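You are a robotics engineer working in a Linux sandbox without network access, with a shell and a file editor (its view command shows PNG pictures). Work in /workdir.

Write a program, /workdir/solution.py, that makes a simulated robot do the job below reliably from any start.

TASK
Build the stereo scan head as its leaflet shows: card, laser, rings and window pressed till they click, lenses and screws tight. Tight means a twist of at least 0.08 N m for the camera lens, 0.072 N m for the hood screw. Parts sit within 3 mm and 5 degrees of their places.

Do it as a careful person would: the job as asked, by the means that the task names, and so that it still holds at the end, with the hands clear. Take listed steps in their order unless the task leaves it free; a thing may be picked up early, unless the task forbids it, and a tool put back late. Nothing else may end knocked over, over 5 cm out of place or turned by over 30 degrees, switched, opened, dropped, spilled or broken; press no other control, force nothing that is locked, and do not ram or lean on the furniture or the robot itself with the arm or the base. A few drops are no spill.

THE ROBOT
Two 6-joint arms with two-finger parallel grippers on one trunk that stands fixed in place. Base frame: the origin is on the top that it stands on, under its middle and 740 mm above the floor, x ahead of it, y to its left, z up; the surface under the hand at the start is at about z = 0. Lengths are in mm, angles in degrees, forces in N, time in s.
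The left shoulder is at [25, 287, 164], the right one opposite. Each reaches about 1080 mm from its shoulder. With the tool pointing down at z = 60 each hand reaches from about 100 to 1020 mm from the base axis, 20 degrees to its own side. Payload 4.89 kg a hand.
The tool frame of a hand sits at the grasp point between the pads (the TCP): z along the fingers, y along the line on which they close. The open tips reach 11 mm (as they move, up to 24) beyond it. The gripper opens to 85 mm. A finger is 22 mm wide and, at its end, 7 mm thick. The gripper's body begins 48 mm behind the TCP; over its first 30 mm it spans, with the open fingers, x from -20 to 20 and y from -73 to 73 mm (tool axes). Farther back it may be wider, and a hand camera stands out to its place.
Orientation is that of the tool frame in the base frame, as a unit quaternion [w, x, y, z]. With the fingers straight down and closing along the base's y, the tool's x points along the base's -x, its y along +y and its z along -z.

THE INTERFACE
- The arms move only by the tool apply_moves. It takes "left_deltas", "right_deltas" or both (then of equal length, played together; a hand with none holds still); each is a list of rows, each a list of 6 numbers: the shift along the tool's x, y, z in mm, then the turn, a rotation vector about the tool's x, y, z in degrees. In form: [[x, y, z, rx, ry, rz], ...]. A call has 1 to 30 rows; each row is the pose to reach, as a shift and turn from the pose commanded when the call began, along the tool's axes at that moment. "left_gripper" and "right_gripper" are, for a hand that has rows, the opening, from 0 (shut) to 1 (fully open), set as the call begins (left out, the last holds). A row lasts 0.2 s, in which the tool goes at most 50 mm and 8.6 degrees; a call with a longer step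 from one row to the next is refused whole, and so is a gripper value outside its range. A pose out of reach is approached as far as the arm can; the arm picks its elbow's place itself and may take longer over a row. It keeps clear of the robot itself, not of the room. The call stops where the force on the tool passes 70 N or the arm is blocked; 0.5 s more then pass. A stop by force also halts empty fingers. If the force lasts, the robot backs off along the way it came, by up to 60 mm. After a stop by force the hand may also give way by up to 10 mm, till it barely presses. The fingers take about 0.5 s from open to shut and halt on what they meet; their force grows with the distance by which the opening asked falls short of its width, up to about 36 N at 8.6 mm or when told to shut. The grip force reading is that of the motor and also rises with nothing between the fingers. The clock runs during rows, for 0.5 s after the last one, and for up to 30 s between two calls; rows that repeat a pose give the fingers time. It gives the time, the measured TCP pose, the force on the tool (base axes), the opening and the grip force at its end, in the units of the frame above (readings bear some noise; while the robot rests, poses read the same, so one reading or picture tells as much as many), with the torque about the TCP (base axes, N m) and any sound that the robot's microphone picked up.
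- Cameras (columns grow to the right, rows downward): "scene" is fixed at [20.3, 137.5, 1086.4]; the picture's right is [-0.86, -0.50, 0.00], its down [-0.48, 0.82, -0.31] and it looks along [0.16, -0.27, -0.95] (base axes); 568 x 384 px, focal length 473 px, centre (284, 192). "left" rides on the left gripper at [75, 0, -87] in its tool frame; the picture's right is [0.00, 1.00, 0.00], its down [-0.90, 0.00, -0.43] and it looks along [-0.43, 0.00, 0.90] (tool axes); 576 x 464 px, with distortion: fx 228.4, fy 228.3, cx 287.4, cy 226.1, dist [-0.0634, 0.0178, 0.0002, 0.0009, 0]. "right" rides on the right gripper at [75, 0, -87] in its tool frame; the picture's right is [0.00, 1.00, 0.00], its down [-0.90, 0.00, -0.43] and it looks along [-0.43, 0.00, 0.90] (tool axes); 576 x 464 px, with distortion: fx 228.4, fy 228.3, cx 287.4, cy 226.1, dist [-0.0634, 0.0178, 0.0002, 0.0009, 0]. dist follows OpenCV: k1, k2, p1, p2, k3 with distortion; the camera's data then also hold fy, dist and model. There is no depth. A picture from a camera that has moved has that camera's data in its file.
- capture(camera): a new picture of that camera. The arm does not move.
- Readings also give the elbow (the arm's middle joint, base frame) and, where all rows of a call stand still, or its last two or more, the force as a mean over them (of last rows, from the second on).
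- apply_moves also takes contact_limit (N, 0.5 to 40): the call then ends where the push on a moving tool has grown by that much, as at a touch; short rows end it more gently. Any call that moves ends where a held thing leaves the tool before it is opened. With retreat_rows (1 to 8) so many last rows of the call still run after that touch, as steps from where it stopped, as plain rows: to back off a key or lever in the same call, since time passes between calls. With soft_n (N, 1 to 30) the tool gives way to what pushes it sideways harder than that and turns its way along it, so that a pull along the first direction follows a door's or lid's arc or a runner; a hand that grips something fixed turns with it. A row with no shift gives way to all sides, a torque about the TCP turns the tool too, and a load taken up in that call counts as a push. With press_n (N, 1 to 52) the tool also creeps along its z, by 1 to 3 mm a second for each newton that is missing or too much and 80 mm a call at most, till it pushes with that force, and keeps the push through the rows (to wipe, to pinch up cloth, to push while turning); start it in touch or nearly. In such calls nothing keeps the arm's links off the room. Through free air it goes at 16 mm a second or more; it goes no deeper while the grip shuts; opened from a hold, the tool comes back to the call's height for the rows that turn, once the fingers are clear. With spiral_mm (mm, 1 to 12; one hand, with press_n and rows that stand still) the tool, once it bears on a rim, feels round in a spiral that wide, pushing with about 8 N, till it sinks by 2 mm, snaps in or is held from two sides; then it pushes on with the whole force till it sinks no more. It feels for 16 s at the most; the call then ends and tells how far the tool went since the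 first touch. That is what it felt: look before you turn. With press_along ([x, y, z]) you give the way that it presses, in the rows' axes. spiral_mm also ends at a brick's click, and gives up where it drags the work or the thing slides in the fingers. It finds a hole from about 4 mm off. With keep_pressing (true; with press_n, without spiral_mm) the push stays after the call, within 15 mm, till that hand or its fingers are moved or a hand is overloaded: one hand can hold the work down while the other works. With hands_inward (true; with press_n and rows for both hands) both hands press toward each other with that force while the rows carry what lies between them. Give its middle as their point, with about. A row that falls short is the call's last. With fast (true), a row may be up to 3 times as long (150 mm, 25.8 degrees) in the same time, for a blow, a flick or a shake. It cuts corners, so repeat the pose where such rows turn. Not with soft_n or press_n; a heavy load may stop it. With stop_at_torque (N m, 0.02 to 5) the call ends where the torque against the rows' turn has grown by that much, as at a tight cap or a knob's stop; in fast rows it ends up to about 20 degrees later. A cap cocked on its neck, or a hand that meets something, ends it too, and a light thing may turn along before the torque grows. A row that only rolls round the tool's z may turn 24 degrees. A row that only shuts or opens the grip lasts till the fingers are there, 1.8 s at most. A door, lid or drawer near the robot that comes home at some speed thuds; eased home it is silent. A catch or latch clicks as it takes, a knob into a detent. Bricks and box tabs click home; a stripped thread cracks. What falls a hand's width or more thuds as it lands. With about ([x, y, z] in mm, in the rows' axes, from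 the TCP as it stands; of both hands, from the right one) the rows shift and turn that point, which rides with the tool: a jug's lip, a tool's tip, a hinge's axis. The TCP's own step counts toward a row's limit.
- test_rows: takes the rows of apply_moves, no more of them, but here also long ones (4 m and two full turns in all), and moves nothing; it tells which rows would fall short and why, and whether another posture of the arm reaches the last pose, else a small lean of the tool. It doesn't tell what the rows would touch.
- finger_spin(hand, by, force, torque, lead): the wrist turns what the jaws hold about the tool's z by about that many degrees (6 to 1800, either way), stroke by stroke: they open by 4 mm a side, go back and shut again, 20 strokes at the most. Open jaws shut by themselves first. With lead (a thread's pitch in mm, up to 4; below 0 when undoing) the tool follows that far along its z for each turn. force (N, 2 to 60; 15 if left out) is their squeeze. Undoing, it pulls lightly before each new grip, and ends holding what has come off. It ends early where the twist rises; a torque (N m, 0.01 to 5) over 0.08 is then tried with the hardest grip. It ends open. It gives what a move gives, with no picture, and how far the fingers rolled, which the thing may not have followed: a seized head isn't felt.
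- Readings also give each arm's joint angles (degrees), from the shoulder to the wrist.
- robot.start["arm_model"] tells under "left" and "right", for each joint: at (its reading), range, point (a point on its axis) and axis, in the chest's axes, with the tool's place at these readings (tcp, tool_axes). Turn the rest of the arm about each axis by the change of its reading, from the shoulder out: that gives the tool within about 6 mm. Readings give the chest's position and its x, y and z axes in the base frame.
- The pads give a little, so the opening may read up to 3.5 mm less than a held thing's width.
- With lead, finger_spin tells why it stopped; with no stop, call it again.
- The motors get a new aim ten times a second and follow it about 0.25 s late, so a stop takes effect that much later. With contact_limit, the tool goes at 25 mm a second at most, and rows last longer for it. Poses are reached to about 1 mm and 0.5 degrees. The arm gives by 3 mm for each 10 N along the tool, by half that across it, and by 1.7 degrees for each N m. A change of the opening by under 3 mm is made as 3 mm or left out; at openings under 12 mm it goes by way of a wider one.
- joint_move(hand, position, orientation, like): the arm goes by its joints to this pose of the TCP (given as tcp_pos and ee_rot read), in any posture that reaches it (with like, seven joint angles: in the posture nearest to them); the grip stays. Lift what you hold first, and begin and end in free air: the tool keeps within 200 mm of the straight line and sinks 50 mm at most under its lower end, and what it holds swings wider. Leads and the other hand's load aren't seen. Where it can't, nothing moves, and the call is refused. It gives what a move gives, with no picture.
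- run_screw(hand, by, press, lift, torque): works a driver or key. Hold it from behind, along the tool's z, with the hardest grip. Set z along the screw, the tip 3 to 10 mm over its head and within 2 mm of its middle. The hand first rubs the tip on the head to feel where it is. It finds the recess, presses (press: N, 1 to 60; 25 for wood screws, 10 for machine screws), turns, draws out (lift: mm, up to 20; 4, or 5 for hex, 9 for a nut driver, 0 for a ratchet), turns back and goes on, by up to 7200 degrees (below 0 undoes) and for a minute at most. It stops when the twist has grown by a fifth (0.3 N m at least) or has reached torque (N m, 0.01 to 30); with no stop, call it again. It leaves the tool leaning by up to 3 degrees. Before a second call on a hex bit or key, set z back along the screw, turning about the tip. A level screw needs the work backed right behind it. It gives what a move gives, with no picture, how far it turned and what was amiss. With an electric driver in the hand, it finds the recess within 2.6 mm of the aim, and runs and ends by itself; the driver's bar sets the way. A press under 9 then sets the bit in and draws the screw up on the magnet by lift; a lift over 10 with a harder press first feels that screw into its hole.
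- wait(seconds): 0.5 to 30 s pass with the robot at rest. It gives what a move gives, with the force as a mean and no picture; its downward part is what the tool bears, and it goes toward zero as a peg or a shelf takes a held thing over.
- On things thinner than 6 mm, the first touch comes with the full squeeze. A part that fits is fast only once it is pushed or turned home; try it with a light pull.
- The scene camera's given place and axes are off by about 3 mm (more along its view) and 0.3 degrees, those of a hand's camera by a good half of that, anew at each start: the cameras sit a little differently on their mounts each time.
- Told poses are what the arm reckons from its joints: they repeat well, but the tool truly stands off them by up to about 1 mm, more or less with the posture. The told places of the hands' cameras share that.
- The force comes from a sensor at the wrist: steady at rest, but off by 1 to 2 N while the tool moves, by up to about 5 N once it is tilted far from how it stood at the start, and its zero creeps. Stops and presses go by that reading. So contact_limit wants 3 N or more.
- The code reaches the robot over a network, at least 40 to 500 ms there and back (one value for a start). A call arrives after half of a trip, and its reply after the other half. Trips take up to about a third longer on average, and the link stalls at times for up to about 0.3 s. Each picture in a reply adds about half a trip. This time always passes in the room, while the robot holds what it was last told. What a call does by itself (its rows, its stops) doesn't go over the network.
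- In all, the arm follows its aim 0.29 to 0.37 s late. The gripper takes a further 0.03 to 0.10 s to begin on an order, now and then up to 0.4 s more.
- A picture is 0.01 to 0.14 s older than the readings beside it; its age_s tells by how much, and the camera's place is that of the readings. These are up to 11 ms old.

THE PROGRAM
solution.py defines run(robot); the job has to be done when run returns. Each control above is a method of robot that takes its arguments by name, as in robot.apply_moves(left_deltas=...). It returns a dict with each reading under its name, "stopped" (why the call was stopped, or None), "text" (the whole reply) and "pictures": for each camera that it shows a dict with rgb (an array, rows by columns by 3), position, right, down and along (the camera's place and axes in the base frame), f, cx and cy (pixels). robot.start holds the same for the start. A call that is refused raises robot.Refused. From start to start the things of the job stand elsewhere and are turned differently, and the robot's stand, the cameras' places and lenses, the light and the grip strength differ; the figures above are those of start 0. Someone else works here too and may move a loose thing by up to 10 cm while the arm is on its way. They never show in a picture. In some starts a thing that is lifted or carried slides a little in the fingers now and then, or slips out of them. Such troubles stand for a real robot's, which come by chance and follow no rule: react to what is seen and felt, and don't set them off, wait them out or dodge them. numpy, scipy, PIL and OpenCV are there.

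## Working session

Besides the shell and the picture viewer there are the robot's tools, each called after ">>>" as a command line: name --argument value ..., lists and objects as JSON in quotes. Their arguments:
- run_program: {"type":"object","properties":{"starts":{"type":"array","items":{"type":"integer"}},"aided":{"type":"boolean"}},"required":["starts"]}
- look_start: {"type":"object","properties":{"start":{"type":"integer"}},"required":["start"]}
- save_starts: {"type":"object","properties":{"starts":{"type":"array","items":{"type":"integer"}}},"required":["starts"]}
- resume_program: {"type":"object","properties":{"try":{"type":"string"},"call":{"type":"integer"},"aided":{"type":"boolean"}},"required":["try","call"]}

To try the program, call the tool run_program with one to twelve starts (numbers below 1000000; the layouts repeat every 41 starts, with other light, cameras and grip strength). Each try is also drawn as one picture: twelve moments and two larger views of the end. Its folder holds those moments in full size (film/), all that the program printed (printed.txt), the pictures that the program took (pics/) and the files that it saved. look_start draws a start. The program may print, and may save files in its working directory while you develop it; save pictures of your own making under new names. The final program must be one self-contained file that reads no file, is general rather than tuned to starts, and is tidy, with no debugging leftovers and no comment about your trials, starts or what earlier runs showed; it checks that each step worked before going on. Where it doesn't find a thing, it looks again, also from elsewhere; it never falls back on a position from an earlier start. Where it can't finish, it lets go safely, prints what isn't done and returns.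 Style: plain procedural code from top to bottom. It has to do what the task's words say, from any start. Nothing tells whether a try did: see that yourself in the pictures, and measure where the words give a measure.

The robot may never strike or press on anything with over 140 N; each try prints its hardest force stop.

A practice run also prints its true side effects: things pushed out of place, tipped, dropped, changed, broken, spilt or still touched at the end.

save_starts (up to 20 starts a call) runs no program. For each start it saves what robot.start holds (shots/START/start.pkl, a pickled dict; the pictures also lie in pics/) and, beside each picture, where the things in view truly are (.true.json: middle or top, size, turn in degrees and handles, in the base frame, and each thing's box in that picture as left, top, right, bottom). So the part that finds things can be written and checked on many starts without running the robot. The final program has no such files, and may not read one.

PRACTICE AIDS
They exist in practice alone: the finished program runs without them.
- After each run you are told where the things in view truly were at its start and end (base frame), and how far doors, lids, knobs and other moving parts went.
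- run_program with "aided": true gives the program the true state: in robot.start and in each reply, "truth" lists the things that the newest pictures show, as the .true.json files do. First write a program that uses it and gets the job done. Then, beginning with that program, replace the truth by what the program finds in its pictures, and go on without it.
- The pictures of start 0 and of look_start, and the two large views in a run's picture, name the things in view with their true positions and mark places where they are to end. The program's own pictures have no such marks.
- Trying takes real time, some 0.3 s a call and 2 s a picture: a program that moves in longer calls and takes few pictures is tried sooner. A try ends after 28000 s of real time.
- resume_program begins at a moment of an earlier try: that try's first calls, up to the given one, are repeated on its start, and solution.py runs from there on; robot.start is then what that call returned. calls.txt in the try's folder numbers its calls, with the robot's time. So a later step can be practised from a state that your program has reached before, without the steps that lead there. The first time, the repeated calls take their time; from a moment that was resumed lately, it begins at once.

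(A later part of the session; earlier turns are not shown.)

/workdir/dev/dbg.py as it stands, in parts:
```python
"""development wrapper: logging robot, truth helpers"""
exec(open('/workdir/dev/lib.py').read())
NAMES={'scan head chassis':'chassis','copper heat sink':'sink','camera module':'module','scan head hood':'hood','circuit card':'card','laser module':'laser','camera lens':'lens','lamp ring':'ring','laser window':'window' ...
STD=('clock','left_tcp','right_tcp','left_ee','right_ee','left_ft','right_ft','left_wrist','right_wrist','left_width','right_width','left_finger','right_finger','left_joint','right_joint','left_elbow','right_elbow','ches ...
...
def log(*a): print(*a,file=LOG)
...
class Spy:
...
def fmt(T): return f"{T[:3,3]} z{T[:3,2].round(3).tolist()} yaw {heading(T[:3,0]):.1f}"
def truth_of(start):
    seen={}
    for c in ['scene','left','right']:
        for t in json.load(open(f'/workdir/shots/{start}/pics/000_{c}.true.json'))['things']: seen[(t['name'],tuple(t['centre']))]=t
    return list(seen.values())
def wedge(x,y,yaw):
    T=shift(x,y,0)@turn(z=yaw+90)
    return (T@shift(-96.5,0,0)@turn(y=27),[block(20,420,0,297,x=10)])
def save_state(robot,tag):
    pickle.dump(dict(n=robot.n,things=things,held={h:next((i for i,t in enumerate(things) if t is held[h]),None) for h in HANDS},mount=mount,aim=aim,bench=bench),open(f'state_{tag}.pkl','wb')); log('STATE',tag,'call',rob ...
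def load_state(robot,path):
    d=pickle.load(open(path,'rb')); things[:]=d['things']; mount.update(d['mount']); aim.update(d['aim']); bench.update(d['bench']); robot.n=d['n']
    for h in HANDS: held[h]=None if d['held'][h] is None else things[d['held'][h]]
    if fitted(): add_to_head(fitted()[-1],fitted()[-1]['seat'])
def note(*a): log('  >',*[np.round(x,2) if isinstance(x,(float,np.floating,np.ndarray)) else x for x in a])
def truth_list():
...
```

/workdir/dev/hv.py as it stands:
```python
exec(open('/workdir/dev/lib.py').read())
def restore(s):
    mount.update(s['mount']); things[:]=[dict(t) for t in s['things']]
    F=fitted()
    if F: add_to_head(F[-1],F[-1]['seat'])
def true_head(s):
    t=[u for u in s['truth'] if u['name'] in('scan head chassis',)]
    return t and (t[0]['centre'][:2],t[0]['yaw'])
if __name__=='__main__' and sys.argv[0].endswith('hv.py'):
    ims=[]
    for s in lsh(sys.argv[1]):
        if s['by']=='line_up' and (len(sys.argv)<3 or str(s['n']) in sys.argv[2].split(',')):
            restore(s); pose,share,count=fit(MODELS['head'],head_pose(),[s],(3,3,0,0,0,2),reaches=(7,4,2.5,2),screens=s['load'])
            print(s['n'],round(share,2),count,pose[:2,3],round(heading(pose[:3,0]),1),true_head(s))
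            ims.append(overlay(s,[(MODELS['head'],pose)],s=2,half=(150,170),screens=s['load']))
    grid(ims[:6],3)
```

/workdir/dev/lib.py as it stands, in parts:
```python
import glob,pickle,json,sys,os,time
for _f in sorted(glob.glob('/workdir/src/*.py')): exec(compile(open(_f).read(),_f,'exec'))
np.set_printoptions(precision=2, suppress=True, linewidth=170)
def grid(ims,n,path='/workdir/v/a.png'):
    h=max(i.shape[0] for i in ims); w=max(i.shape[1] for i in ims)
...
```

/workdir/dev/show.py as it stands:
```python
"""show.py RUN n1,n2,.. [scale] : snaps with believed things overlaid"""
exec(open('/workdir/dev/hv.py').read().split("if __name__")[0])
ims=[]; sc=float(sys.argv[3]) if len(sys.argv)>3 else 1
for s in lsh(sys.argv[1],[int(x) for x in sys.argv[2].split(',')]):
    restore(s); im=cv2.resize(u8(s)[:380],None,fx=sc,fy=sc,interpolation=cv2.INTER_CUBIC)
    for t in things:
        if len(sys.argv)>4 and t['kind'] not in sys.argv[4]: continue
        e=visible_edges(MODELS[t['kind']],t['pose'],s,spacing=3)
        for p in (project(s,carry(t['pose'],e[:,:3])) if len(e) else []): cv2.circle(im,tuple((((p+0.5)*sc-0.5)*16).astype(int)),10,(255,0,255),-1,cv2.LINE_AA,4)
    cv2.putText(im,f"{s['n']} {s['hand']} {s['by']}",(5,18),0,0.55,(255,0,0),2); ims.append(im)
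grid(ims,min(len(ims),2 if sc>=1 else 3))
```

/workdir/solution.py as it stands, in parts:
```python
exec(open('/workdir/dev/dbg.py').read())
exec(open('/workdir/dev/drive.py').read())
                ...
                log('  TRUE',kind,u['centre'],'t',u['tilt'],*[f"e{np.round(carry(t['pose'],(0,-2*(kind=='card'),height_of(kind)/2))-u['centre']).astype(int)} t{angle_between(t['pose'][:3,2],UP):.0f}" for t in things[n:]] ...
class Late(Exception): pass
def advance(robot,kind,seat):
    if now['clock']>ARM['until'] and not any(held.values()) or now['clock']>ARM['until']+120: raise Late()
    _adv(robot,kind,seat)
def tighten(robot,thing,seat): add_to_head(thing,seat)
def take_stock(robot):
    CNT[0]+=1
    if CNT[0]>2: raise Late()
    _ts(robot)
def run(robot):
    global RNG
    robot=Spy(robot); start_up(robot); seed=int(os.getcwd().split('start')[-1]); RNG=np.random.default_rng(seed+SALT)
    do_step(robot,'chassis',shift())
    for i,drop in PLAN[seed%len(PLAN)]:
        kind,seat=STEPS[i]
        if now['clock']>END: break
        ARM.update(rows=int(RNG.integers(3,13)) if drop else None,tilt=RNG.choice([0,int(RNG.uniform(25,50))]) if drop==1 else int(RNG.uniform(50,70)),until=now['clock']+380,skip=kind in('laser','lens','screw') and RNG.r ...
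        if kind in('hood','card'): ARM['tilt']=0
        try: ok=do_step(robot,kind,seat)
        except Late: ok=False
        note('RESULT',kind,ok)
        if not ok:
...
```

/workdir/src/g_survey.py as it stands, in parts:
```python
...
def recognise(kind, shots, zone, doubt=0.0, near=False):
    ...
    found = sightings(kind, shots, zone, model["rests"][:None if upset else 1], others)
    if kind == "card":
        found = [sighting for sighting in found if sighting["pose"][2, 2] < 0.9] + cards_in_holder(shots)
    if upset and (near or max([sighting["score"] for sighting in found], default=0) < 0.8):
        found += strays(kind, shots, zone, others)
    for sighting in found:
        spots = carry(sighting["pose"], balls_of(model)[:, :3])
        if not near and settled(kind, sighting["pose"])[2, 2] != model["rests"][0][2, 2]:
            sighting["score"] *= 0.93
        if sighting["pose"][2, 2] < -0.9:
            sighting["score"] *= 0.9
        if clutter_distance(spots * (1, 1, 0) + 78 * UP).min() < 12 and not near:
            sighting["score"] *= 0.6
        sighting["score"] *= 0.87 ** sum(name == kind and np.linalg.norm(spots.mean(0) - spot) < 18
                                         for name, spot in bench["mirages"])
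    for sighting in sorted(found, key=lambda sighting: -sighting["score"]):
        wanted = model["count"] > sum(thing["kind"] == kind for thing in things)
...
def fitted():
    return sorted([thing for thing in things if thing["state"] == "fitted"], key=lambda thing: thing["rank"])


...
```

```bash
cd /workdir; sed -i 's/            sighting\["score"\] \*= 0.9$/            sighting["score"] *= 0.82/' src/g_survey.py; grep -n "0.82" src/g_survey.py; sed -n 5,8p dev/lib.py | cut -c1-60; cat > dev/mk <<'E'
#!/usr/bin/env python3
"""self-contained logging version -> solution.py"""
import glob,sys
src='import glob,pickle,json,sys,os,time\n'+''.join(open(f).read() for f in sorted(glob.glob('/workdir/src/*.py')))
src+='np.set_printoptions(precision=2, suppress=True, linewidth=170)\n'
dbg=open('/workdir/dev/dbg.py').read().replace("exec(open('/workdir/dev/lib.py').read())\n",'')
a=dbg.index('def truth_of'); b=dbg.index('def wedge'); dbg=dbg[:a]+dbg[b:]
a=dbg.index('def load_state'); b=dbg.index('def note'); dbg=dbg[:a]+dbg[b:]
drive='''
class Late(Exception): pass
_ts=take_stock; CNT=[0]; LIMIT=%s
def take_stock(robot):
    CNT[0]+=1
    if CNT[0]>6 or now['clock']>LIMIT: raise Late()
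    _ts(robot)
_adv=advance
def advance(robot,kind,seat):
    if now['clock']>LIMIT: raise Late()
    _adv(robot,kind,seat)
_ds=do_step
def do_step(robot,kind,seat):
    i=len(fitted()); log('=====',i,kind,robot.n)
    try: ok=_ds(robot,kind,seat)
    except Late: ok=False; note('LATE')
    save_state(robot,f'{i}'); return ok
_run=run
def run(robot):
    t=time.time(); _run(Spy(robot)); note('cpu',time.process_time(),'real',time.time()-t)
'''%(sys.argv[1] if len(sys.argv)>1 else 2800)
open('/workdir/solution.py','w').write(src+dbg+drive); compile(src+dbg+drive,'s','exec'); print('ok')
E
chmod +x dev/mk; dev/mk; grep -n "open(" solution.py | cut -c1-90; dev/build /tmp/f.py; python3 -m pyflakes /tmp/f.py 2>&1 | head; df -h /workdir | tail -1; du -sh runs
```

```text
75:            sighting["score"] *= 0.82
    h=max(i.shape[0] for i in ims); w=max(i.shape[1] for i i
    ims=[cv2.copyMakeBorder(i,0,h-i.shape[0],0,w-i.shape[1],
    while len(ims)%n: ims.append(np.zeros_like(ims[0]))
    cv2.imwrite(path,np.vstack([np.hstack(ims[i:i+n]) for i 
ok
2242:LOG=open('log.txt','a',buffering=1)
2263:    os.makedirs('sh',exist_ok=True); pickle.dump(s,open(f"sh/{robot.n:04d}.pkl",'wb')
2271:    pickle.dump(dict(n=robot.n,things=things,held={h:next((i for i,t in enumerate(thi
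2290:    os.makedirs('sh',exist_ok=True); pickle.dump(s,open(f"sh/{robot.n:04d}.pkl",'wb')
/tmp/f.py 2225 lines; long: 6
python3.13: No module named pyflakes
/dev/vda        252G   23G   59G  28% /
21G	runs
```

```bash
cd /workdir; rm -rf runs/00*/sh runs/01*/sh runs/02*/sh runs/0[012]*/pics; du -sh runs; cp -r src /tmp/src_039
```

```text
18G	runs
```

>>> run_program --starts '[44,49,52,53,55,56,57,58,59,60]'

```text
start 44: the program ran to its end; ended at 1623 s after 712 calls; force stops 0; side effects: none; picture: runs/039_start44/film.png
truly, at the start (base frame, mm): scan head chassis middle [271.0, 11.0, 23.0], turned 90.0 degrees; copper heat sink middle [331.0, -368.0, 17.0], turned -27.0 degrees; camera module middle [127.0, 142.0, 18.0], turned 43.0 degrees; camera module middle [118.0, -113.0, 18.0], turned 3.0 degrees; scan head hood middle [361.0, -25.0, 25.0], turned -88.0 degrees; circuit card middle [380.0, -259.0, 22.0], turned -69.0 degrees; camera lens middle [219.0, 190.0, 13.0], turned -17.0 degrees; camera lens middle [154.0, 222.0, 13.0], turned 80.0 degrees; lamp ring middle [407.0, 267.0, 6.0], turned 101.0 degrees; lamp ring middle [354.0, 137.0, 6.0], turned -89.0 degrees; laser window middle [161.0, 21.0, 8.0], turned -22.0 degrees; scan head leaflet middle [587.0, -52.0, 133.0], turned -90.0 degrees; card and screw holder middle [359.0, -267.0, 8.0], turned -69.0 degrees; cross screwdriver middle [437.0, -58.0, 15.0], turned -93.0 degrees; roller middle [333.0, -565.0, 27.0], turned 0.0 degrees; roller middle [273.0, -565.0, 27.0], turned 0.0 degrees
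truly, at the end (base frame, mm): scan head chassis middle [263.0, 8.0, 23.0], turned 85.0 degrees; camera module middle [257.0, -60.0, 24.0], turned 176.0 degrees; scan head hood middle [263.0, 8.0, 31.0], turned 85.0 degrees; laser module middle [269.0, 27.0, 27.0], turned 77.0 degrees; camera lens middle [269.0, 75.0, 58.0], turned -1.0 degrees; camera lens middle [257.0, -60.0, 58.0], turned 144.0 degrees; lamp ring middle [257.0, -60.0, 56.0], turned -130.0 degrees; hood screw middle [272.0, 111.0, 40.0], turned -97.0 degrees; lamp ring middle [269.0, 76.0, 55.0], turned 116.0 degrees; laser window middle [269.0, 27.0, 57.0], turned 141.0 degrees; set-up leaflet middle [591.0, 520.0, 133.0], turned -90.0 degrees; target tower middle [335.0, 328.0, 52.0], turned -90.0 degrees
chassis: done
card: done
sink: done
laser: done
module: done
module: done
hood: done
screw: done
screw: done
lens: done
lens: done
ring: done
ring: done
window: done
The scan head is built.

start 49: the program ran to its end; ended at 1587 s after 708 calls; force stops 0; side effects: none; picture: runs/039_start49/film.png
truly, at the start (base frame, mm): scan head chassis middle [320.0, -96.0, 23.0], turned -91.0 degrees; copper heat sink middle [88.0, -236.0, 17.0], turned 144.0 degrees; camera module middle [248.0, 71.0, 18.0], turned -16.0 degrees; camera module middle [191.0, -19.0, 18.0], turned 64.0 degrees; scan head hood middle [405.0, -100.0, 25.0], turned -87.0 degrees; circuit card middle [435.0, -304.0, 22.0], turned -89.0 degrees; laser module middle [500.0, -240.0, 10.0], turned 157.0 degrees; camera lens middle [279.0, -256.0, 13.0], turned 112.0 degrees; camera lens middle [116.0, -101.0, 13.0], turned -50.0 degrees; hood screw middle [526.0, -360.0, 3.0], turned -134.0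 degrees; lamp ring middle [535.0, 195.0, 6.0], turned -47.0 degrees; hood screw middle [511.0, -300.0, 3.0], turned -179.0 degrees; lamp ring middle [128.0, 69.0, 6.0], turned 146.0 degrees; laser window middle [246.0, -193.0, 8.0], turned -149.0 degrees; card and screw holder middle [413.0, -304.0, 8.0], turned -89.0 degrees; scan head leaflet middle [642.0, -100.0, 133.0], turned -90.0 degrees
truly, at the end (base frame, mm): scan head chassis middle [302.0, -94.0, 23.0], turned -100.0 degrees; camera module middle [314.0, -27.0, 24.0], turned -99.0 degrees; scan head hood middle [302.0, -94.0, 31.0], turned -100.0 degrees; camera lens middle [314.0, -27.0, 58.0], turned 157.0 degrees; camera lens middle [290.0, -161.0, 58.0], turned 174.0 degrees; hood screw middle [284.0, -196.0, 40.0], turned -129.0 degrees; lamp ring middle [291.0, -161.0, 55.0], turned -163.0 degrees; hood screw middle [320.0, 9.0, 40.0], turned -16.0 degrees; lamp ring middle [314.0, -27.0, 55.0], turned -26.0 degrees; laser window middle [295.0, -113.0, 57.0], turned 98.0 degrees; set-up leaflet middle [642.0, 470.0, 133.0], turned -90.0 degrees; target tower middle [385.0, 278.0, 52.0], turned -90.0 degrees
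chassis: done
card: done
sink: done
laser: done
module: done
module: done
hood: done
screw: done
the left hand missed the screw; trying again
screw: done
lens: done
lens: done
ring: done
ring: done
window: done
The scan head is built.

start 52: the program ran to its end; ended at 2280 s after 974 calls; force stops 0; side effects: none; picture: runs/039_start52/film.png
truly, at the start (base frame, mm): scan head chassis middle [178.0, -189.0, 23.0], turned 123.0 degrees; copper heat sink middle [286.0, -421.0, 17.0], turned 16.0 degrees; camera module middle [89.0, 100.0, 18.0], turned -1.0 degrees; camera module middle [341.0, -17.0, 18.0], turned 162.0 degrees; scan head hood middle [408.0, -81.0, 25.0], turned -91.0 degrees; circuit card middle [415.0, -374.0, 22.0], turned -101.0 degrees; laser module middle [240.0, -349.0, 10.0], turned 163.0 degrees; camera lens middle [496.0, 60.0, 13.0], turned 97.0 degrees; camera lens middle [317.0, -164.0, 13.0], turned 1.0 degrees; hood screw middle [383.0, -255.0, 3.0], turned 55.0 degrees; lamp ring middle [401.0, 129.0, 6.0], turned -53.0 degrees; hood screw middle [178.0, -350.0, 3.0], turned 10.0 degrees; lamp ring middle [542.0, 175.0, 6.0], turned 29.0 degrees; laser window middle [490.0, -365.0, 8.0], turned 63.0 degrees; roller middle [383.0, -615.0, 27.0], turned 0.0 degrees; card and screw holder middle [393.0, -370.0, 8.0], turned -101.0 degrees
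truly, at the end (base frame, mm): scan head chassis middle [166.0, -193.0, 23.0], turned 109.0 degrees; camera module middle [188.0, -257.0, 24.0], turned 110.0 degrees; scan head hood middle [166.0, -193.0, 31.0], turned 109.0 degrees; camera lens middle [144.0, -128.0, 58.0], turned -175.0 degrees; camera lens middle [188.0, -257.0, 58.0], turned -24.0 degrees; hood screw middle [132.0, -94.0, 40.0], turned 26.0 degrees; lamp ring middle [144.0, -129.0, 55.0], turned 33.0 degrees; hood screw middle [200.0, -291.0, 40.0], turned -173.0 degrees; lamp ring middle [188.0, -257.0, 56.0], turned -133.0 degrees; laser window middle [163.0, -173.0, 57.0], turned -55.0 degrees; set-up leaflet middle [642.0, 470.0, 133.0], turned -90.0 degrees
chassis: done
card: done
sink: done
laser: done
the module slipped out of the right hand; trying again
module: done
module: done
hood: done
the screw slipped out of the left hand; trying again
the screw does not go in; trying again
the right hand missed the screw; trying again
screw: done
the right hand missed the screw; trying again
screw: done
lens: done
lens: done
ring: done
ring: done
window: done
The scan head is built.

start 53: the program ran to its end; ended at 2322 s after 923 calls; force stops 0; side effects: none; picture: runs/039_start53/film.png
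truly, at the start (base frame, mm): scan head chassis middle [248.0, -47.0, 23.0], turned -93.0 degrees; camera module middle [152.0, -77.0, 18.0], turned -108.0 degrees; camera module middle [148.0, 108.0, 18.0], turned 76.0 degrees; scan head hood middle [357.0, -83.0, 25.0], turned -87.0 degrees; circuit card middle [424.0, -288.0, 22.0], turned -62.0 degrees; laser module middle [40.0, -195.0, 10.0], turned -38.0 degrees; camera lens middle [257.0, 156.0, 13.0], turned 56.0 degrees; camera lens middle [384.0, 137.0, 13.0], turned 92.0 degrees; lamp ring middle [104.0, 194.0, 6.0], turned -119.0 degrees; lamp ring middle [109.0, 31.0, 6.0], turned -63.0 degrees; laser window middle [148.0, -135.0, 8.0], turned -3.0 degrees; scan head leaflet middle [591.0, 1.0, 133.0], turned -89.0 degrees; cross screwdriver middle [444.0, -10.0, 15.0], turned -92.0 degrees; target tower middle [335.0, 272.0, 52.0], turned -90.0 degrees; card and screw holder middle [405.0, -299.0, 8.0], turned -62.0 degrees; target tower middle [335.0, 328.0, 52.0], turned -90.0 degrees
truly, at the end (base frame, mm): scan head chassis middle [238.0, -44.0, 23.0], turned -107.0 degrees; camera module middle [257.0, 21.0, 24.0], turned 164.0 degrees; scan head hood middle [238.0, -45.0, 31.0], turned -107.0 degrees; camera lens middle [257.0, 21.0, 58.0], turned 151.0 degrees; camera lens middle [218.0, -109.0, 58.0], turned -65.0 degrees; lamp ring middle [218.0, -110.0, 55.0], turned -151.0 degrees; hood screw middle [268.0, 55.0, 40.0], turned -102.0 degrees; lamp ring middle [258.0, 20.0, 55.0], turned -33.0 degrees; laser window middle [228.0, -63.0, 57.0], turned -135.0 degrees; set-up leaflet middle [591.0, 520.0, 133.0], turned -90.0 degrees; target tower middle [335.0, 328.0, 52.0], turned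 -90.0 degrees
chassis: done
card: done
sink: done
the laser slipped out of the right hand; trying again
laser: done
module: done
module: done
the hood slipped out of the right hand; trying again
hood: done
the screw slipped out of the right hand; trying again
screw: done
the right hand missed the screw; trying again
screw: done
the right hand missed the lens; trying again
lens: done
lens: done
ring: done
ring: done
the window does not go in; trying again
window: done
The scan head is built.

start 55: the program ran to its end; ended at 1856 s after 801 calls; force stops 0; side effects: none; picture: runs/039_start55/film.png
truly, at the start (base frame, mm): scan head chassis middle [423.0, -443.0, 23.0], turned -2.0 degrees; copper heat sink middle [177.0, -175.0, 17.0], turned -166.0 degrees; camera module middle [274.0, 101.0, 18.0], turned -103.0 degrees; camera module middle [295.0, -85.0, 18.0], turned -153.0 degrees; scan head hood middle [383.0, -94.0, 25.0], turned 86.0 degrees; circuit card middle [386.0, -321.0, 22.0], turned -95.0 degrees; laser module middle [314.0, 28.0, 10.0], turned 78.0 degrees; camera lens middle [89.0, 93.0, 13.0], turned -31.0 degrees; camera lens middle [83.0, -44.0, 13.0], turned -18.0 degrees; hood screw middle [489.0, -291.0, 3.0], turned -143.0 degrees; lamp ring middle [160.0, -40.0, 6.0], turned -146.0 degrees; lamp ring middle [475.0, 194.0, 6.0], turned -37.0 degrees; laser window middle [225.0, -116.0, 8.0], turned -179.0 degrees; scan head leaflet middle [635.0, -133.0, 133.0], turned -88.0 degrees; cross screwdriver middle [468.0, -46.0, 15.0], turned -81.0 degrees; roller middle [383.0, -615.0, 27.0], turned 0.0 degrees
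truly, at the end (base frame, mm): scan head chassis middle [415.0, -451.0, 23.0], turned -22.0 degrees; scan head hood middle [415.0, -451.0, 31.0], turned -22.0 degrees; camera lens middle [352.0, -426.0, 58.0], turned -96.0 degrees; camera lens middle [478.0, -477.0, 58.0], turned 54.0 degrees; lamp ring middle [352.0, -426.0, 55.0], turned 1.0 degrees; lamp ring middle [478.0, -477.0, 55.0], turned -157.0 degrees; laser window middle [432.0, -462.0, 58.0], turned -113.0 degrees; set-up leaflet middle [642.0, 470.0, 133.0], turned -90.0 degrees
chassis: done
card: done
sink: done
laser: done
module: done
module: done
hood: done
screw: done
screw: done
the lens slipped out of the left hand; trying again
lens: done
lens: done
the ring does not go in; trying again
ring: done
ring: done
window: done
The scan head is built.

start 56: the program ran to its end; ended at 1886 s after 778 calls; force stops 0; side effects: none; picture: runs/039_start56/film.png
truly, at the start (base frame, mm): scan head chassis middle [263.0, -43.0, 23.0], turned -89.0 degrees; copper heat sink middle [193.0, -151.0, 17.0], turned -46.0 degrees; camera module middle [188.0, -86.0, 18.0], turned -29.0 degrees; camera module middle [143.0, 199.0, 18.0], turned -140.0 degrees; scan head hood middle [358.0, 5.0, 25.0], turned 94.0 degrees; circuit card middle [387.0, -250.0, 22.0], turned -99.0 degrees; camera lens middle [145.0, 85.0, 13.0], turned 80.0 degrees; camera lens middle [112.0, -38.0, 13.0], turned -20.0 degrees; lamp ring middle [464.0, 241.0, 6.0], turned 39.0 degrees; hood screw middle [273.0, -235.0, 3.0], turned -94.0 degrees; lamp ring middle [328.0, 203.0, 6.0], turned -159.0 degrees; laser window middle [500.0, -320.0, 8.0], turned 153.0 degrees; scan head leaflet middle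 [591.0, -42.0, 133.0], turned -89.0 degrees; card and screw holder middle [365.0, -246.0, 8.0], turned -99.0 degrees; target tower middle [335.0, 272.0, 52.0], turned -90.0 degrees; cross screwdriver middle [443.0, -56.0, 15.0], turned -85.0 degrees
truly, at the end (base frame, mm): scan head chassis middle [276.0, -51.0, 23.0], turned -100.0 degrees; camera module middle [265.0, -118.0, 24.0], turned -8.0 degrees; camera module middle [287.0, 16.0, 24.0], turned -98.0 degrees; scan head hood middle [277.0, -50.0, 31.0], turned -100.0 degrees; laser module middle [269.0, -70.0, 27.0], turned 70.0 degrees; camera lens middle [265.0, -118.0, 58.0], turned 10.0 degrees; camera lens middle [287.0, 16.0, 58.0], turned -21.0 degrees; lamp ring middle [265.0, -117.0, 55.0], turned -88.0 degrees; hood screw middle [259.0, -153.0, 40.0], turned -79.0 degrees; lamp ring middle [288.0, 17.0, 56.0], turned 157.0 degrees; laser window middle [269.0, -69.0, 57.0], turned 54.0 degrees; set-up leaflet middle [591.0, 520.0, 133.0], turned -90.0 degrees; target tower middle [335.0, 328.0, 52.0], turned -90.0 degrees
chassis: done
card: done
the sink slipped out of the left hand; trying again
sink: done
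laser: done
module: done
module: done
hood: done
screw: done
screw: done
lens: done
lens: done
ring: done
ring: done
window: done
The scan head is built.

start 57: the program ran to its end; ended at 1848 s after 789 calls; force stops 0; side effects: none; picture: runs/039_start57/film.png
truly, at the start (base frame, mm): scan head chassis middle [102.0, -151.0, 23.0], turned -173.0 degrees; copper heat sink middle [468.0, -340.0, 17.0], turned -53.0 degrees; camera module middle [156.0, -27.0, 18.0], turned -75.0 degrees; camera module middle [407.0, 243.0, 18.0], turned -7.0 degrees; scan head hood middle [314.0, -65.0, 25.0], turned 87.0 degrees; circuit card middle [385.0, -278.0, 22.0], turned -73.0 degrees; laser module middle [253.0, -280.0, 10.0], turned 172.0 degrees; camera lens middle [116.0, 227.0, 13.0], turned -44.0 degrees; camera lens middle [214.0, 88.0, 13.0], turned -57.0 degrees; hood screw middle [383.0, -81.0, 3.0], turned 45.0 degrees; lamp ring middle [276.0, 174.0, 6.0], turned 179.0 degrees; hood screw middle [362.0, -389.0, 3.0], turned -139.0 degrees; lamp ring middle [358.0, 154.0, 6.0], turned -73.0 degrees; laser window middle [214.0, -336.0, 8.0], turned 41.0 degrees; scan head leaflet middle [588.0, -20.0, 133.0], turned -88.0 degrees; cross screwdriver middle [441.0, -56.0, 15.0], turned -83.0 degrees
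truly, at the end (base frame, mm): scan head chassis middle [104.0, -160.0, 23.0], turned -176.0 degrees; scan head hood middle [104.0, -160.0, 31.0], turned -176.0 degrees; camera lens middle [172.0, -155.0, 58.0], turned -91.0 degrees; camera lens middle [36.0, -165.0, 58.0], turned -90.0 degrees; hood screw middle [207.0, -152.0, 40.0], turned -32.0 degrees; lamp ring middle [172.0, -155.0, 55.0], turned 168.0 degrees; lamp ring middle [36.0, -165.0, 56.0], turned 109.0 degrees; laser window middle [84.0, -157.0, 57.0], turned 14.0 degrees; set-up leaflet middle [591.0, 520.0, 133.0], turned -90.0 degrees; target tower middle [335.0, 328.0, 52.0], turned -90.0 degrees
chassis: done
card: done
sink: done
laser: done
the module slipped out of the right hand; trying again
module: done
module: done
hood: done
screw: done
screw: done
lens: done
lens: done
ring: done
ring: done
window: done
The scan head is built.

start 58: the program ran to its end; ended at 1730 s after 704 calls; force stops 0; side effects: none; picture: runs/039_start58/film.png
truly, at the start (base frame, mm): scan head chassis middle [300.0, -153.0, 23.0], turned -91.0 degrees; copper heat sink middle [474.0, -371.0, 17.0], turned -131.0 degrees; camera module middle [354.0, 43.0, 18.0], turned -41.0 degrees; camera module middle [144.0, -119.0, 18.0], turned -59.0 degrees; scan head hood middle [410.0, -163.0, 25.0], turned -90.0 degrees; circuit card middle [350.0, -376.0, 22.0], turned -59.0 degrees; laser module middle [198.0, 31.0, 10.0], turned -84.0 degrees; camera lens middle [453.0, 21.0, 13.0], turned 12.0 degrees; camera lens middle [226.0, -64.0, 13.0], turned -25.0 degrees; lamp ring middle [285.0, 77.0, 6.0], turned 76.0 degrees; hood screw middle [471.0, -439.0, 3.0], turned -80.0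 degrees; lamp ring middle [512.0, 116.0, 6.0], turned -147.0 degrees; scan head leaflet middle [642.0, -150.0, 133.0], turned -90.0 degrees; target tower middle [385.0, 172.0, 52.0], turned -90.0 degrees; cross screwdriver middle [498.0, -158.0, 15.0], turned -93.0 degrees; target tower middle [385.0, 228.0, 52.0], turned -90.0 degrees
truly, at the end (base frame, mm): scan head chassis middle [294.0, -148.0, 23.0], turned -115.0 degrees; camera module middle [323.0, -86.0, 24.0], turned 66.0 degrees; scan head hood middle [295.0, -147.0, 31.0], turned -116.0 degrees; camera lens middle [265.0, -209.0, 58.0], turned -42.0 degrees; camera lens middle [323.0, -86.0, 58.0], turned -42.0 degrees; hood screw middle [339.0, -54.0, 40.0], turned -23.0 degrees; lamp ring middle [324.0, -86.0, 55.0], turned -85.0 degrees; hood screw middle [250.0, -241.0, 40.0], turned -106.0 degrees; lamp ring middle [265.0, -209.0, 55.0], turned -99.0 degrees; laser window middle [282.0, -164.0, 57.0], turned 61.0 degrees; set-up leaflet middle [642.0, 420.0, 133.0], turned -90.0 degrees
chassis: done
card: done
sink: done
laser: done
module: done
module: done
hood: done
screw: done
screw: done
lens: done
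lens: done
ring: done
ring: done
window: done
The scan head is built.

start 59: the program ran to its end; ended at 1701 s after 739 calls; force stops 0; side effects: none; picture: runs/039_start59/film.png
truly, at the start (base frame, mm): scan head chassis middle [308.0, -100.0, 23.0], turned -90.0 degrees; copper heat sink middle [164.0, -119.0, 17.0], turned 43.0 degrees; camera module middle [154.0, -8.0, 18.0], turned -171.0 degrees; camera module middle [392.0, 161.0, 18.0], turned 60.0 degrees; scan head hood middle [394.0, -73.0, 25.0], turned -95.0 degrees; circuit card middle [489.0, -332.0, 22.0], turned -80.0 degrees; camera lens middle [468.0, 209.0, 13.0], turned 147.0 degrees; camera lens middle [241.0, -76.0, 13.0], turned -151.0 degrees; hood screw middle [320.0, -292.0, 3.0], turned 19.0 degrees; lamp ring middle [317.0, 134.0, 6.0], turned 168.0 degrees; lamp ring middle [157.0, 101.0, 6.0], turned -54.0 degrees; laser window middle [92.0, -105.0, 8.0], turned 114.0 degrees; scan head leaflet middle [644.0, -62.0, 133.0], turned -89.0 degrees; cross screwdriver middle [505.0, -104.0, 15.0], turned -86.0 degrees; roller middle [383.0, -615.0, 27.0], turned 0.0 degrees; roller middle [323.0, -615.0, 27.0], turned 0.0 degrees
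truly, at the end (base frame, mm): scan head chassis middle [306.0, -102.0, 23.0], turned -108.0 degrees; camera module middle [327.0, -37.0, 24.0], turned 73.0 degrees; scan head hood middle [306.0, -102.0, 31.0], turned -108.0 degrees; laser module middle [296.0, -119.0, 27.0], turned -107.0 degrees; camera lens middle [327.0, -37.0, 58.0], turned -34.0 degrees; camera lens middle [284.0, -166.0, 58.0], turned -38.0 degrees; hood screw middle [273.0, -200.0, 40.0], turned -97.0 degrees; lamp ring middle [285.0, -167.0, 55.0], turned -151.0 degrees; lamp ring middle [328.0, -37.0, 55.0], turned 25.0 degrees; laser window middle [296.0, -120.0, 57.0], turned -69.0 degrees; set-up leaflet middle [642.0, 470.0, 133.0], turned -90.0 degrees; target tower middle [385.0, 278.0, 52.0], turned -90.0 degrees
chassis: done
card: done
sink: done
laser: done
module: done
module: done
hood: done
screw: done
the screw does not go in; trying again
screw: done
lens: done
lens: done
ring: done
ring: done
window: done
The scan head is built.

start 60: the program ran to its end; ended at 1245 s after 592 calls; force stops 0; side effects: none; picture: runs/039_start60/film.png
truly, at the start (base frame, mm): scan head chassis middle [189.0, -148.0, 23.0], turned -80.0 degrees; copper heat sink middle [452.0, -424.0, 17.0], turned 43.0 degrees; camera module middle [262.0, 62.0, 18.0], turned -68.0 degrees; camera module middle [141.0, 104.0, 18.0], turned -99.0 degrees; scan head hood middle [403.0, -100.0, 25.0], turned -90.0 degrees; circuit card middle [460.0, -297.0, 22.0], turned -81.0 degrees; laser module middle [326.0, -284.0, 10.0], turned 171.0 degrees; camera lens middle [410.0, 148.0, 13.0], turned -139.0 degrees; camera lens middle [299.0, -20.0, 13.0], turned -11.0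 degrees; hood screw middle [275.0, -114.0, 3.0], turned -131.0 degrees; lamp ring middle [380.0, 74.0, 6.0], turned 57.0 degrees; lamp ring middle [515.0, 174.0, 6.0], turned 6.0 degrees; laser window middle [281.0, -351.0, 8.0], turned 174.0 degrees; target tower middle [385.0, 222.0, 52.0], turned -90.0 degrees; scan head leaflet middle [648.0, -108.0, 133.0], turned -91.0 degrees; target tower middle [385.0, 278.0, 52.0], turned -90.0 degrees
truly, at the end (base frame, mm): scan head chassis middle [183.0, -148.0, 23.0], turned -80.0 degrees; copper heat sink middle [172.0, -128.0, 23.0], turned -80.0 degrees; camera module middle [195.0, -216.0, 24.0], turned 10.0 degrees; camera module middle [172.0, -81.0, 24.0], turned -81.0 degrees; scan head hood middle [411.0, -114.0, 29.0], turned -91.0 degrees; circuit card middle [201.0, -145.0, 25.0], turned -80.0 degrees; laser module middle [183.0, -169.0, 27.0], turned 179.0 degrees; camera lens middle [410.0, 148.0, 13.0], turned -139.0 degrees; camera lens middle [299.0, -20.0, 13.0], turned -11.0 degrees; hood screw middle [275.0, -114.0, 3.0], turned -131.0 degrees; lamp ring middle [380.0, 74.0, 6.0], turned 57.0 degrees; lamp ring middle [515.0, 174.0, 6.0], turned 6.0 degrees; laser window middle [281.0, -351.0, 8.0], turned 174.0 degrees; set-up leaflet middle [642.0, 470.0, 133.0], turned -90.0 degrees
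chassis: done
card: done
sink: done
the laser does not go in; trying again
laser: done
module: done
module: done
the hood slipped out of the left hand; trying again
not done: hood, screw, screw, lens, lens, ring, ring, window
```

```bash
cd /workdir; dev/rep 039; awk '/===== 6 hood/,0' runs/039_start60/log.txt | grep -E "^  >|slipped|left the tool" | grep -Ev "found (ring|lens|screw|window|holder)" | cut -c1-150 | head -40; ls runs/039_start60/film
```

```text
start44 cha143 car90p7 sin43 las112 mod43 mod42 hoo43 scr246p2 scr286 len188 len234 rin42 rin57 win50  1938.18
start49 cha191 car43 sin41 las82 mod49 mod41 hoo40 scr276 scr312! len172 len183 rin45 rin44 win65  1917.83
start52 cha160 car70p2 sin69 las78 mod114!l7 mod150l7 hoo48 scr699p21!3l15 scr370p2! len184l3 len184 rin38 rin45 win71  2515.11
start53 cha167 car56p2 sin79p4 las222!l7 mod43 mod71p3 hoo111!l7 scr432!l7 scr370! len342!l7 len197l3 rin53 rin43 win133p2!  2506.88
start55 cha142 car114p12 sin50p2 las77p2 mod42 mod65p4 hoo46 scr304p6 scr282p2 len289!l10 len240l3 rin110p2! rin45 win46  2185.38
start56 cha163 car54 sin184p3!l7 las132p2 mod57 mod60 hoo51 scr310 scr318 len237l3 len173 rin44 rin46 win54  2168.61
start57 cha143 car65p3 sin51p2 las89 mod99!l7 mod53 hoo117p3l3 scr292 scr272 len182 len180 rin63p2 rin52 win184  2265.65
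start58 cha163 car61 sin46 las76 mod56 mod41 hoo44 scr302 scr313p4 len249l3 len187l3 rin49 rin44 win96  2043.38
start59 cha144 car44 sin66p3 las74 mod43 mod41 hoo45 scr286p5 scr425p31! len221 len181l3 rin40 rin42 win45  2128.61
start60 cha172 car67 sin57 las295p7!l7 mod40 mod58 hoo552!l3  1601.03
  > way hood left 59.17 True 74 0.0
  > close hood [0.95 0.44 0.74 0.32 0.78 0.44] 1.0 [ 0.72 -0.38  0.    0.    0.    0.13]
  > short -0.07 [-0.21  0.48  0.07 -0.   -0.16 -0.02]
  > rose 0.1
#304 719.2 apply_moves {'left_deltas': 7} l:[319.3, -124.6, 109.2] F[0.9, -0.3, 0.6] w0.0 stopped in row 6 (left hand): the held thing left the tool; 
  > TROUBLE the hood slipped out of the left hand
  > head 0.9 1 1001 [1.42 0.05 0.   0.   0.   0.3 ]
  > head 0.88 13 3654 [-0.59  0.16  0.    0.    0.   -0.25]
  > found driver 0.77 [ 473.04 -218.15    3.69] [0.06 1.   0.07] False [0. 0.]
  > head 0.86 13 3275 [ 0.02  0.27  0.    0.    0.   -0.04]
  > found driver 0.7 [ 474.71 -218.26    3.69] [0.04 1.   0.07] False [0. 0.]
  > head 0.92 1 3935 [-0.02 -0.16  0.    0.    0.    0.02]
  > found driver 0.81 [ 474.03 -217.2     3.69] [0.05 1.   0.07] False [0. 0.]
  > head 0.9 1 3694 [ 0.75 -0.35  0.    0.    0.    0.3 ]
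  > found driver 0.76 [ 474.08 -217.15    3.69] [0.05 1.   0.07] False [0. 0.]
  > head 0.84 13 2851 [-0.87  0.34  0.    0.    0.   -0.23]
  > found driver 0.79 [ 474.2  -217.3     3.69] [0.05 1.   0.07] False [0. 0.]
  > LATE
  > cpu 337.86 real 1601.03
00_0s.png
01_34s.png
02_72s.png
03_116s.png
04_206s.png
05_290s.png
06_405s.png
07_557s.png
08_766s.png
09_901s.png
10_1066s.png
11_1245s.png
```

```bash
cd /workdir; ls runs/039_start60/sh | tr '\n' ' ' | grep -o "030[0-9].*" | cut -c1-120; python3 dev/show.py 039_start60 $(ls runs/039_start60/sh | sed 's/.pkl//; s/^0*//' | awk '$1>304' | head -3 | tr '\n' ',')$(ls runs/039_start60/sh | sed 's/.pkl//; s/^0*//' | awk '$1>304' | sed -n 20p) 1 chassis
```

```text
0308.pkl 0310.pkl 0312.pkl 0315.pkl 0317.pkl 0319.pkl 0321.pkl 0323.pkl 0325.pkl 0327.pkl 0329.pkl 0331.pkl 0333.pkl 033
```

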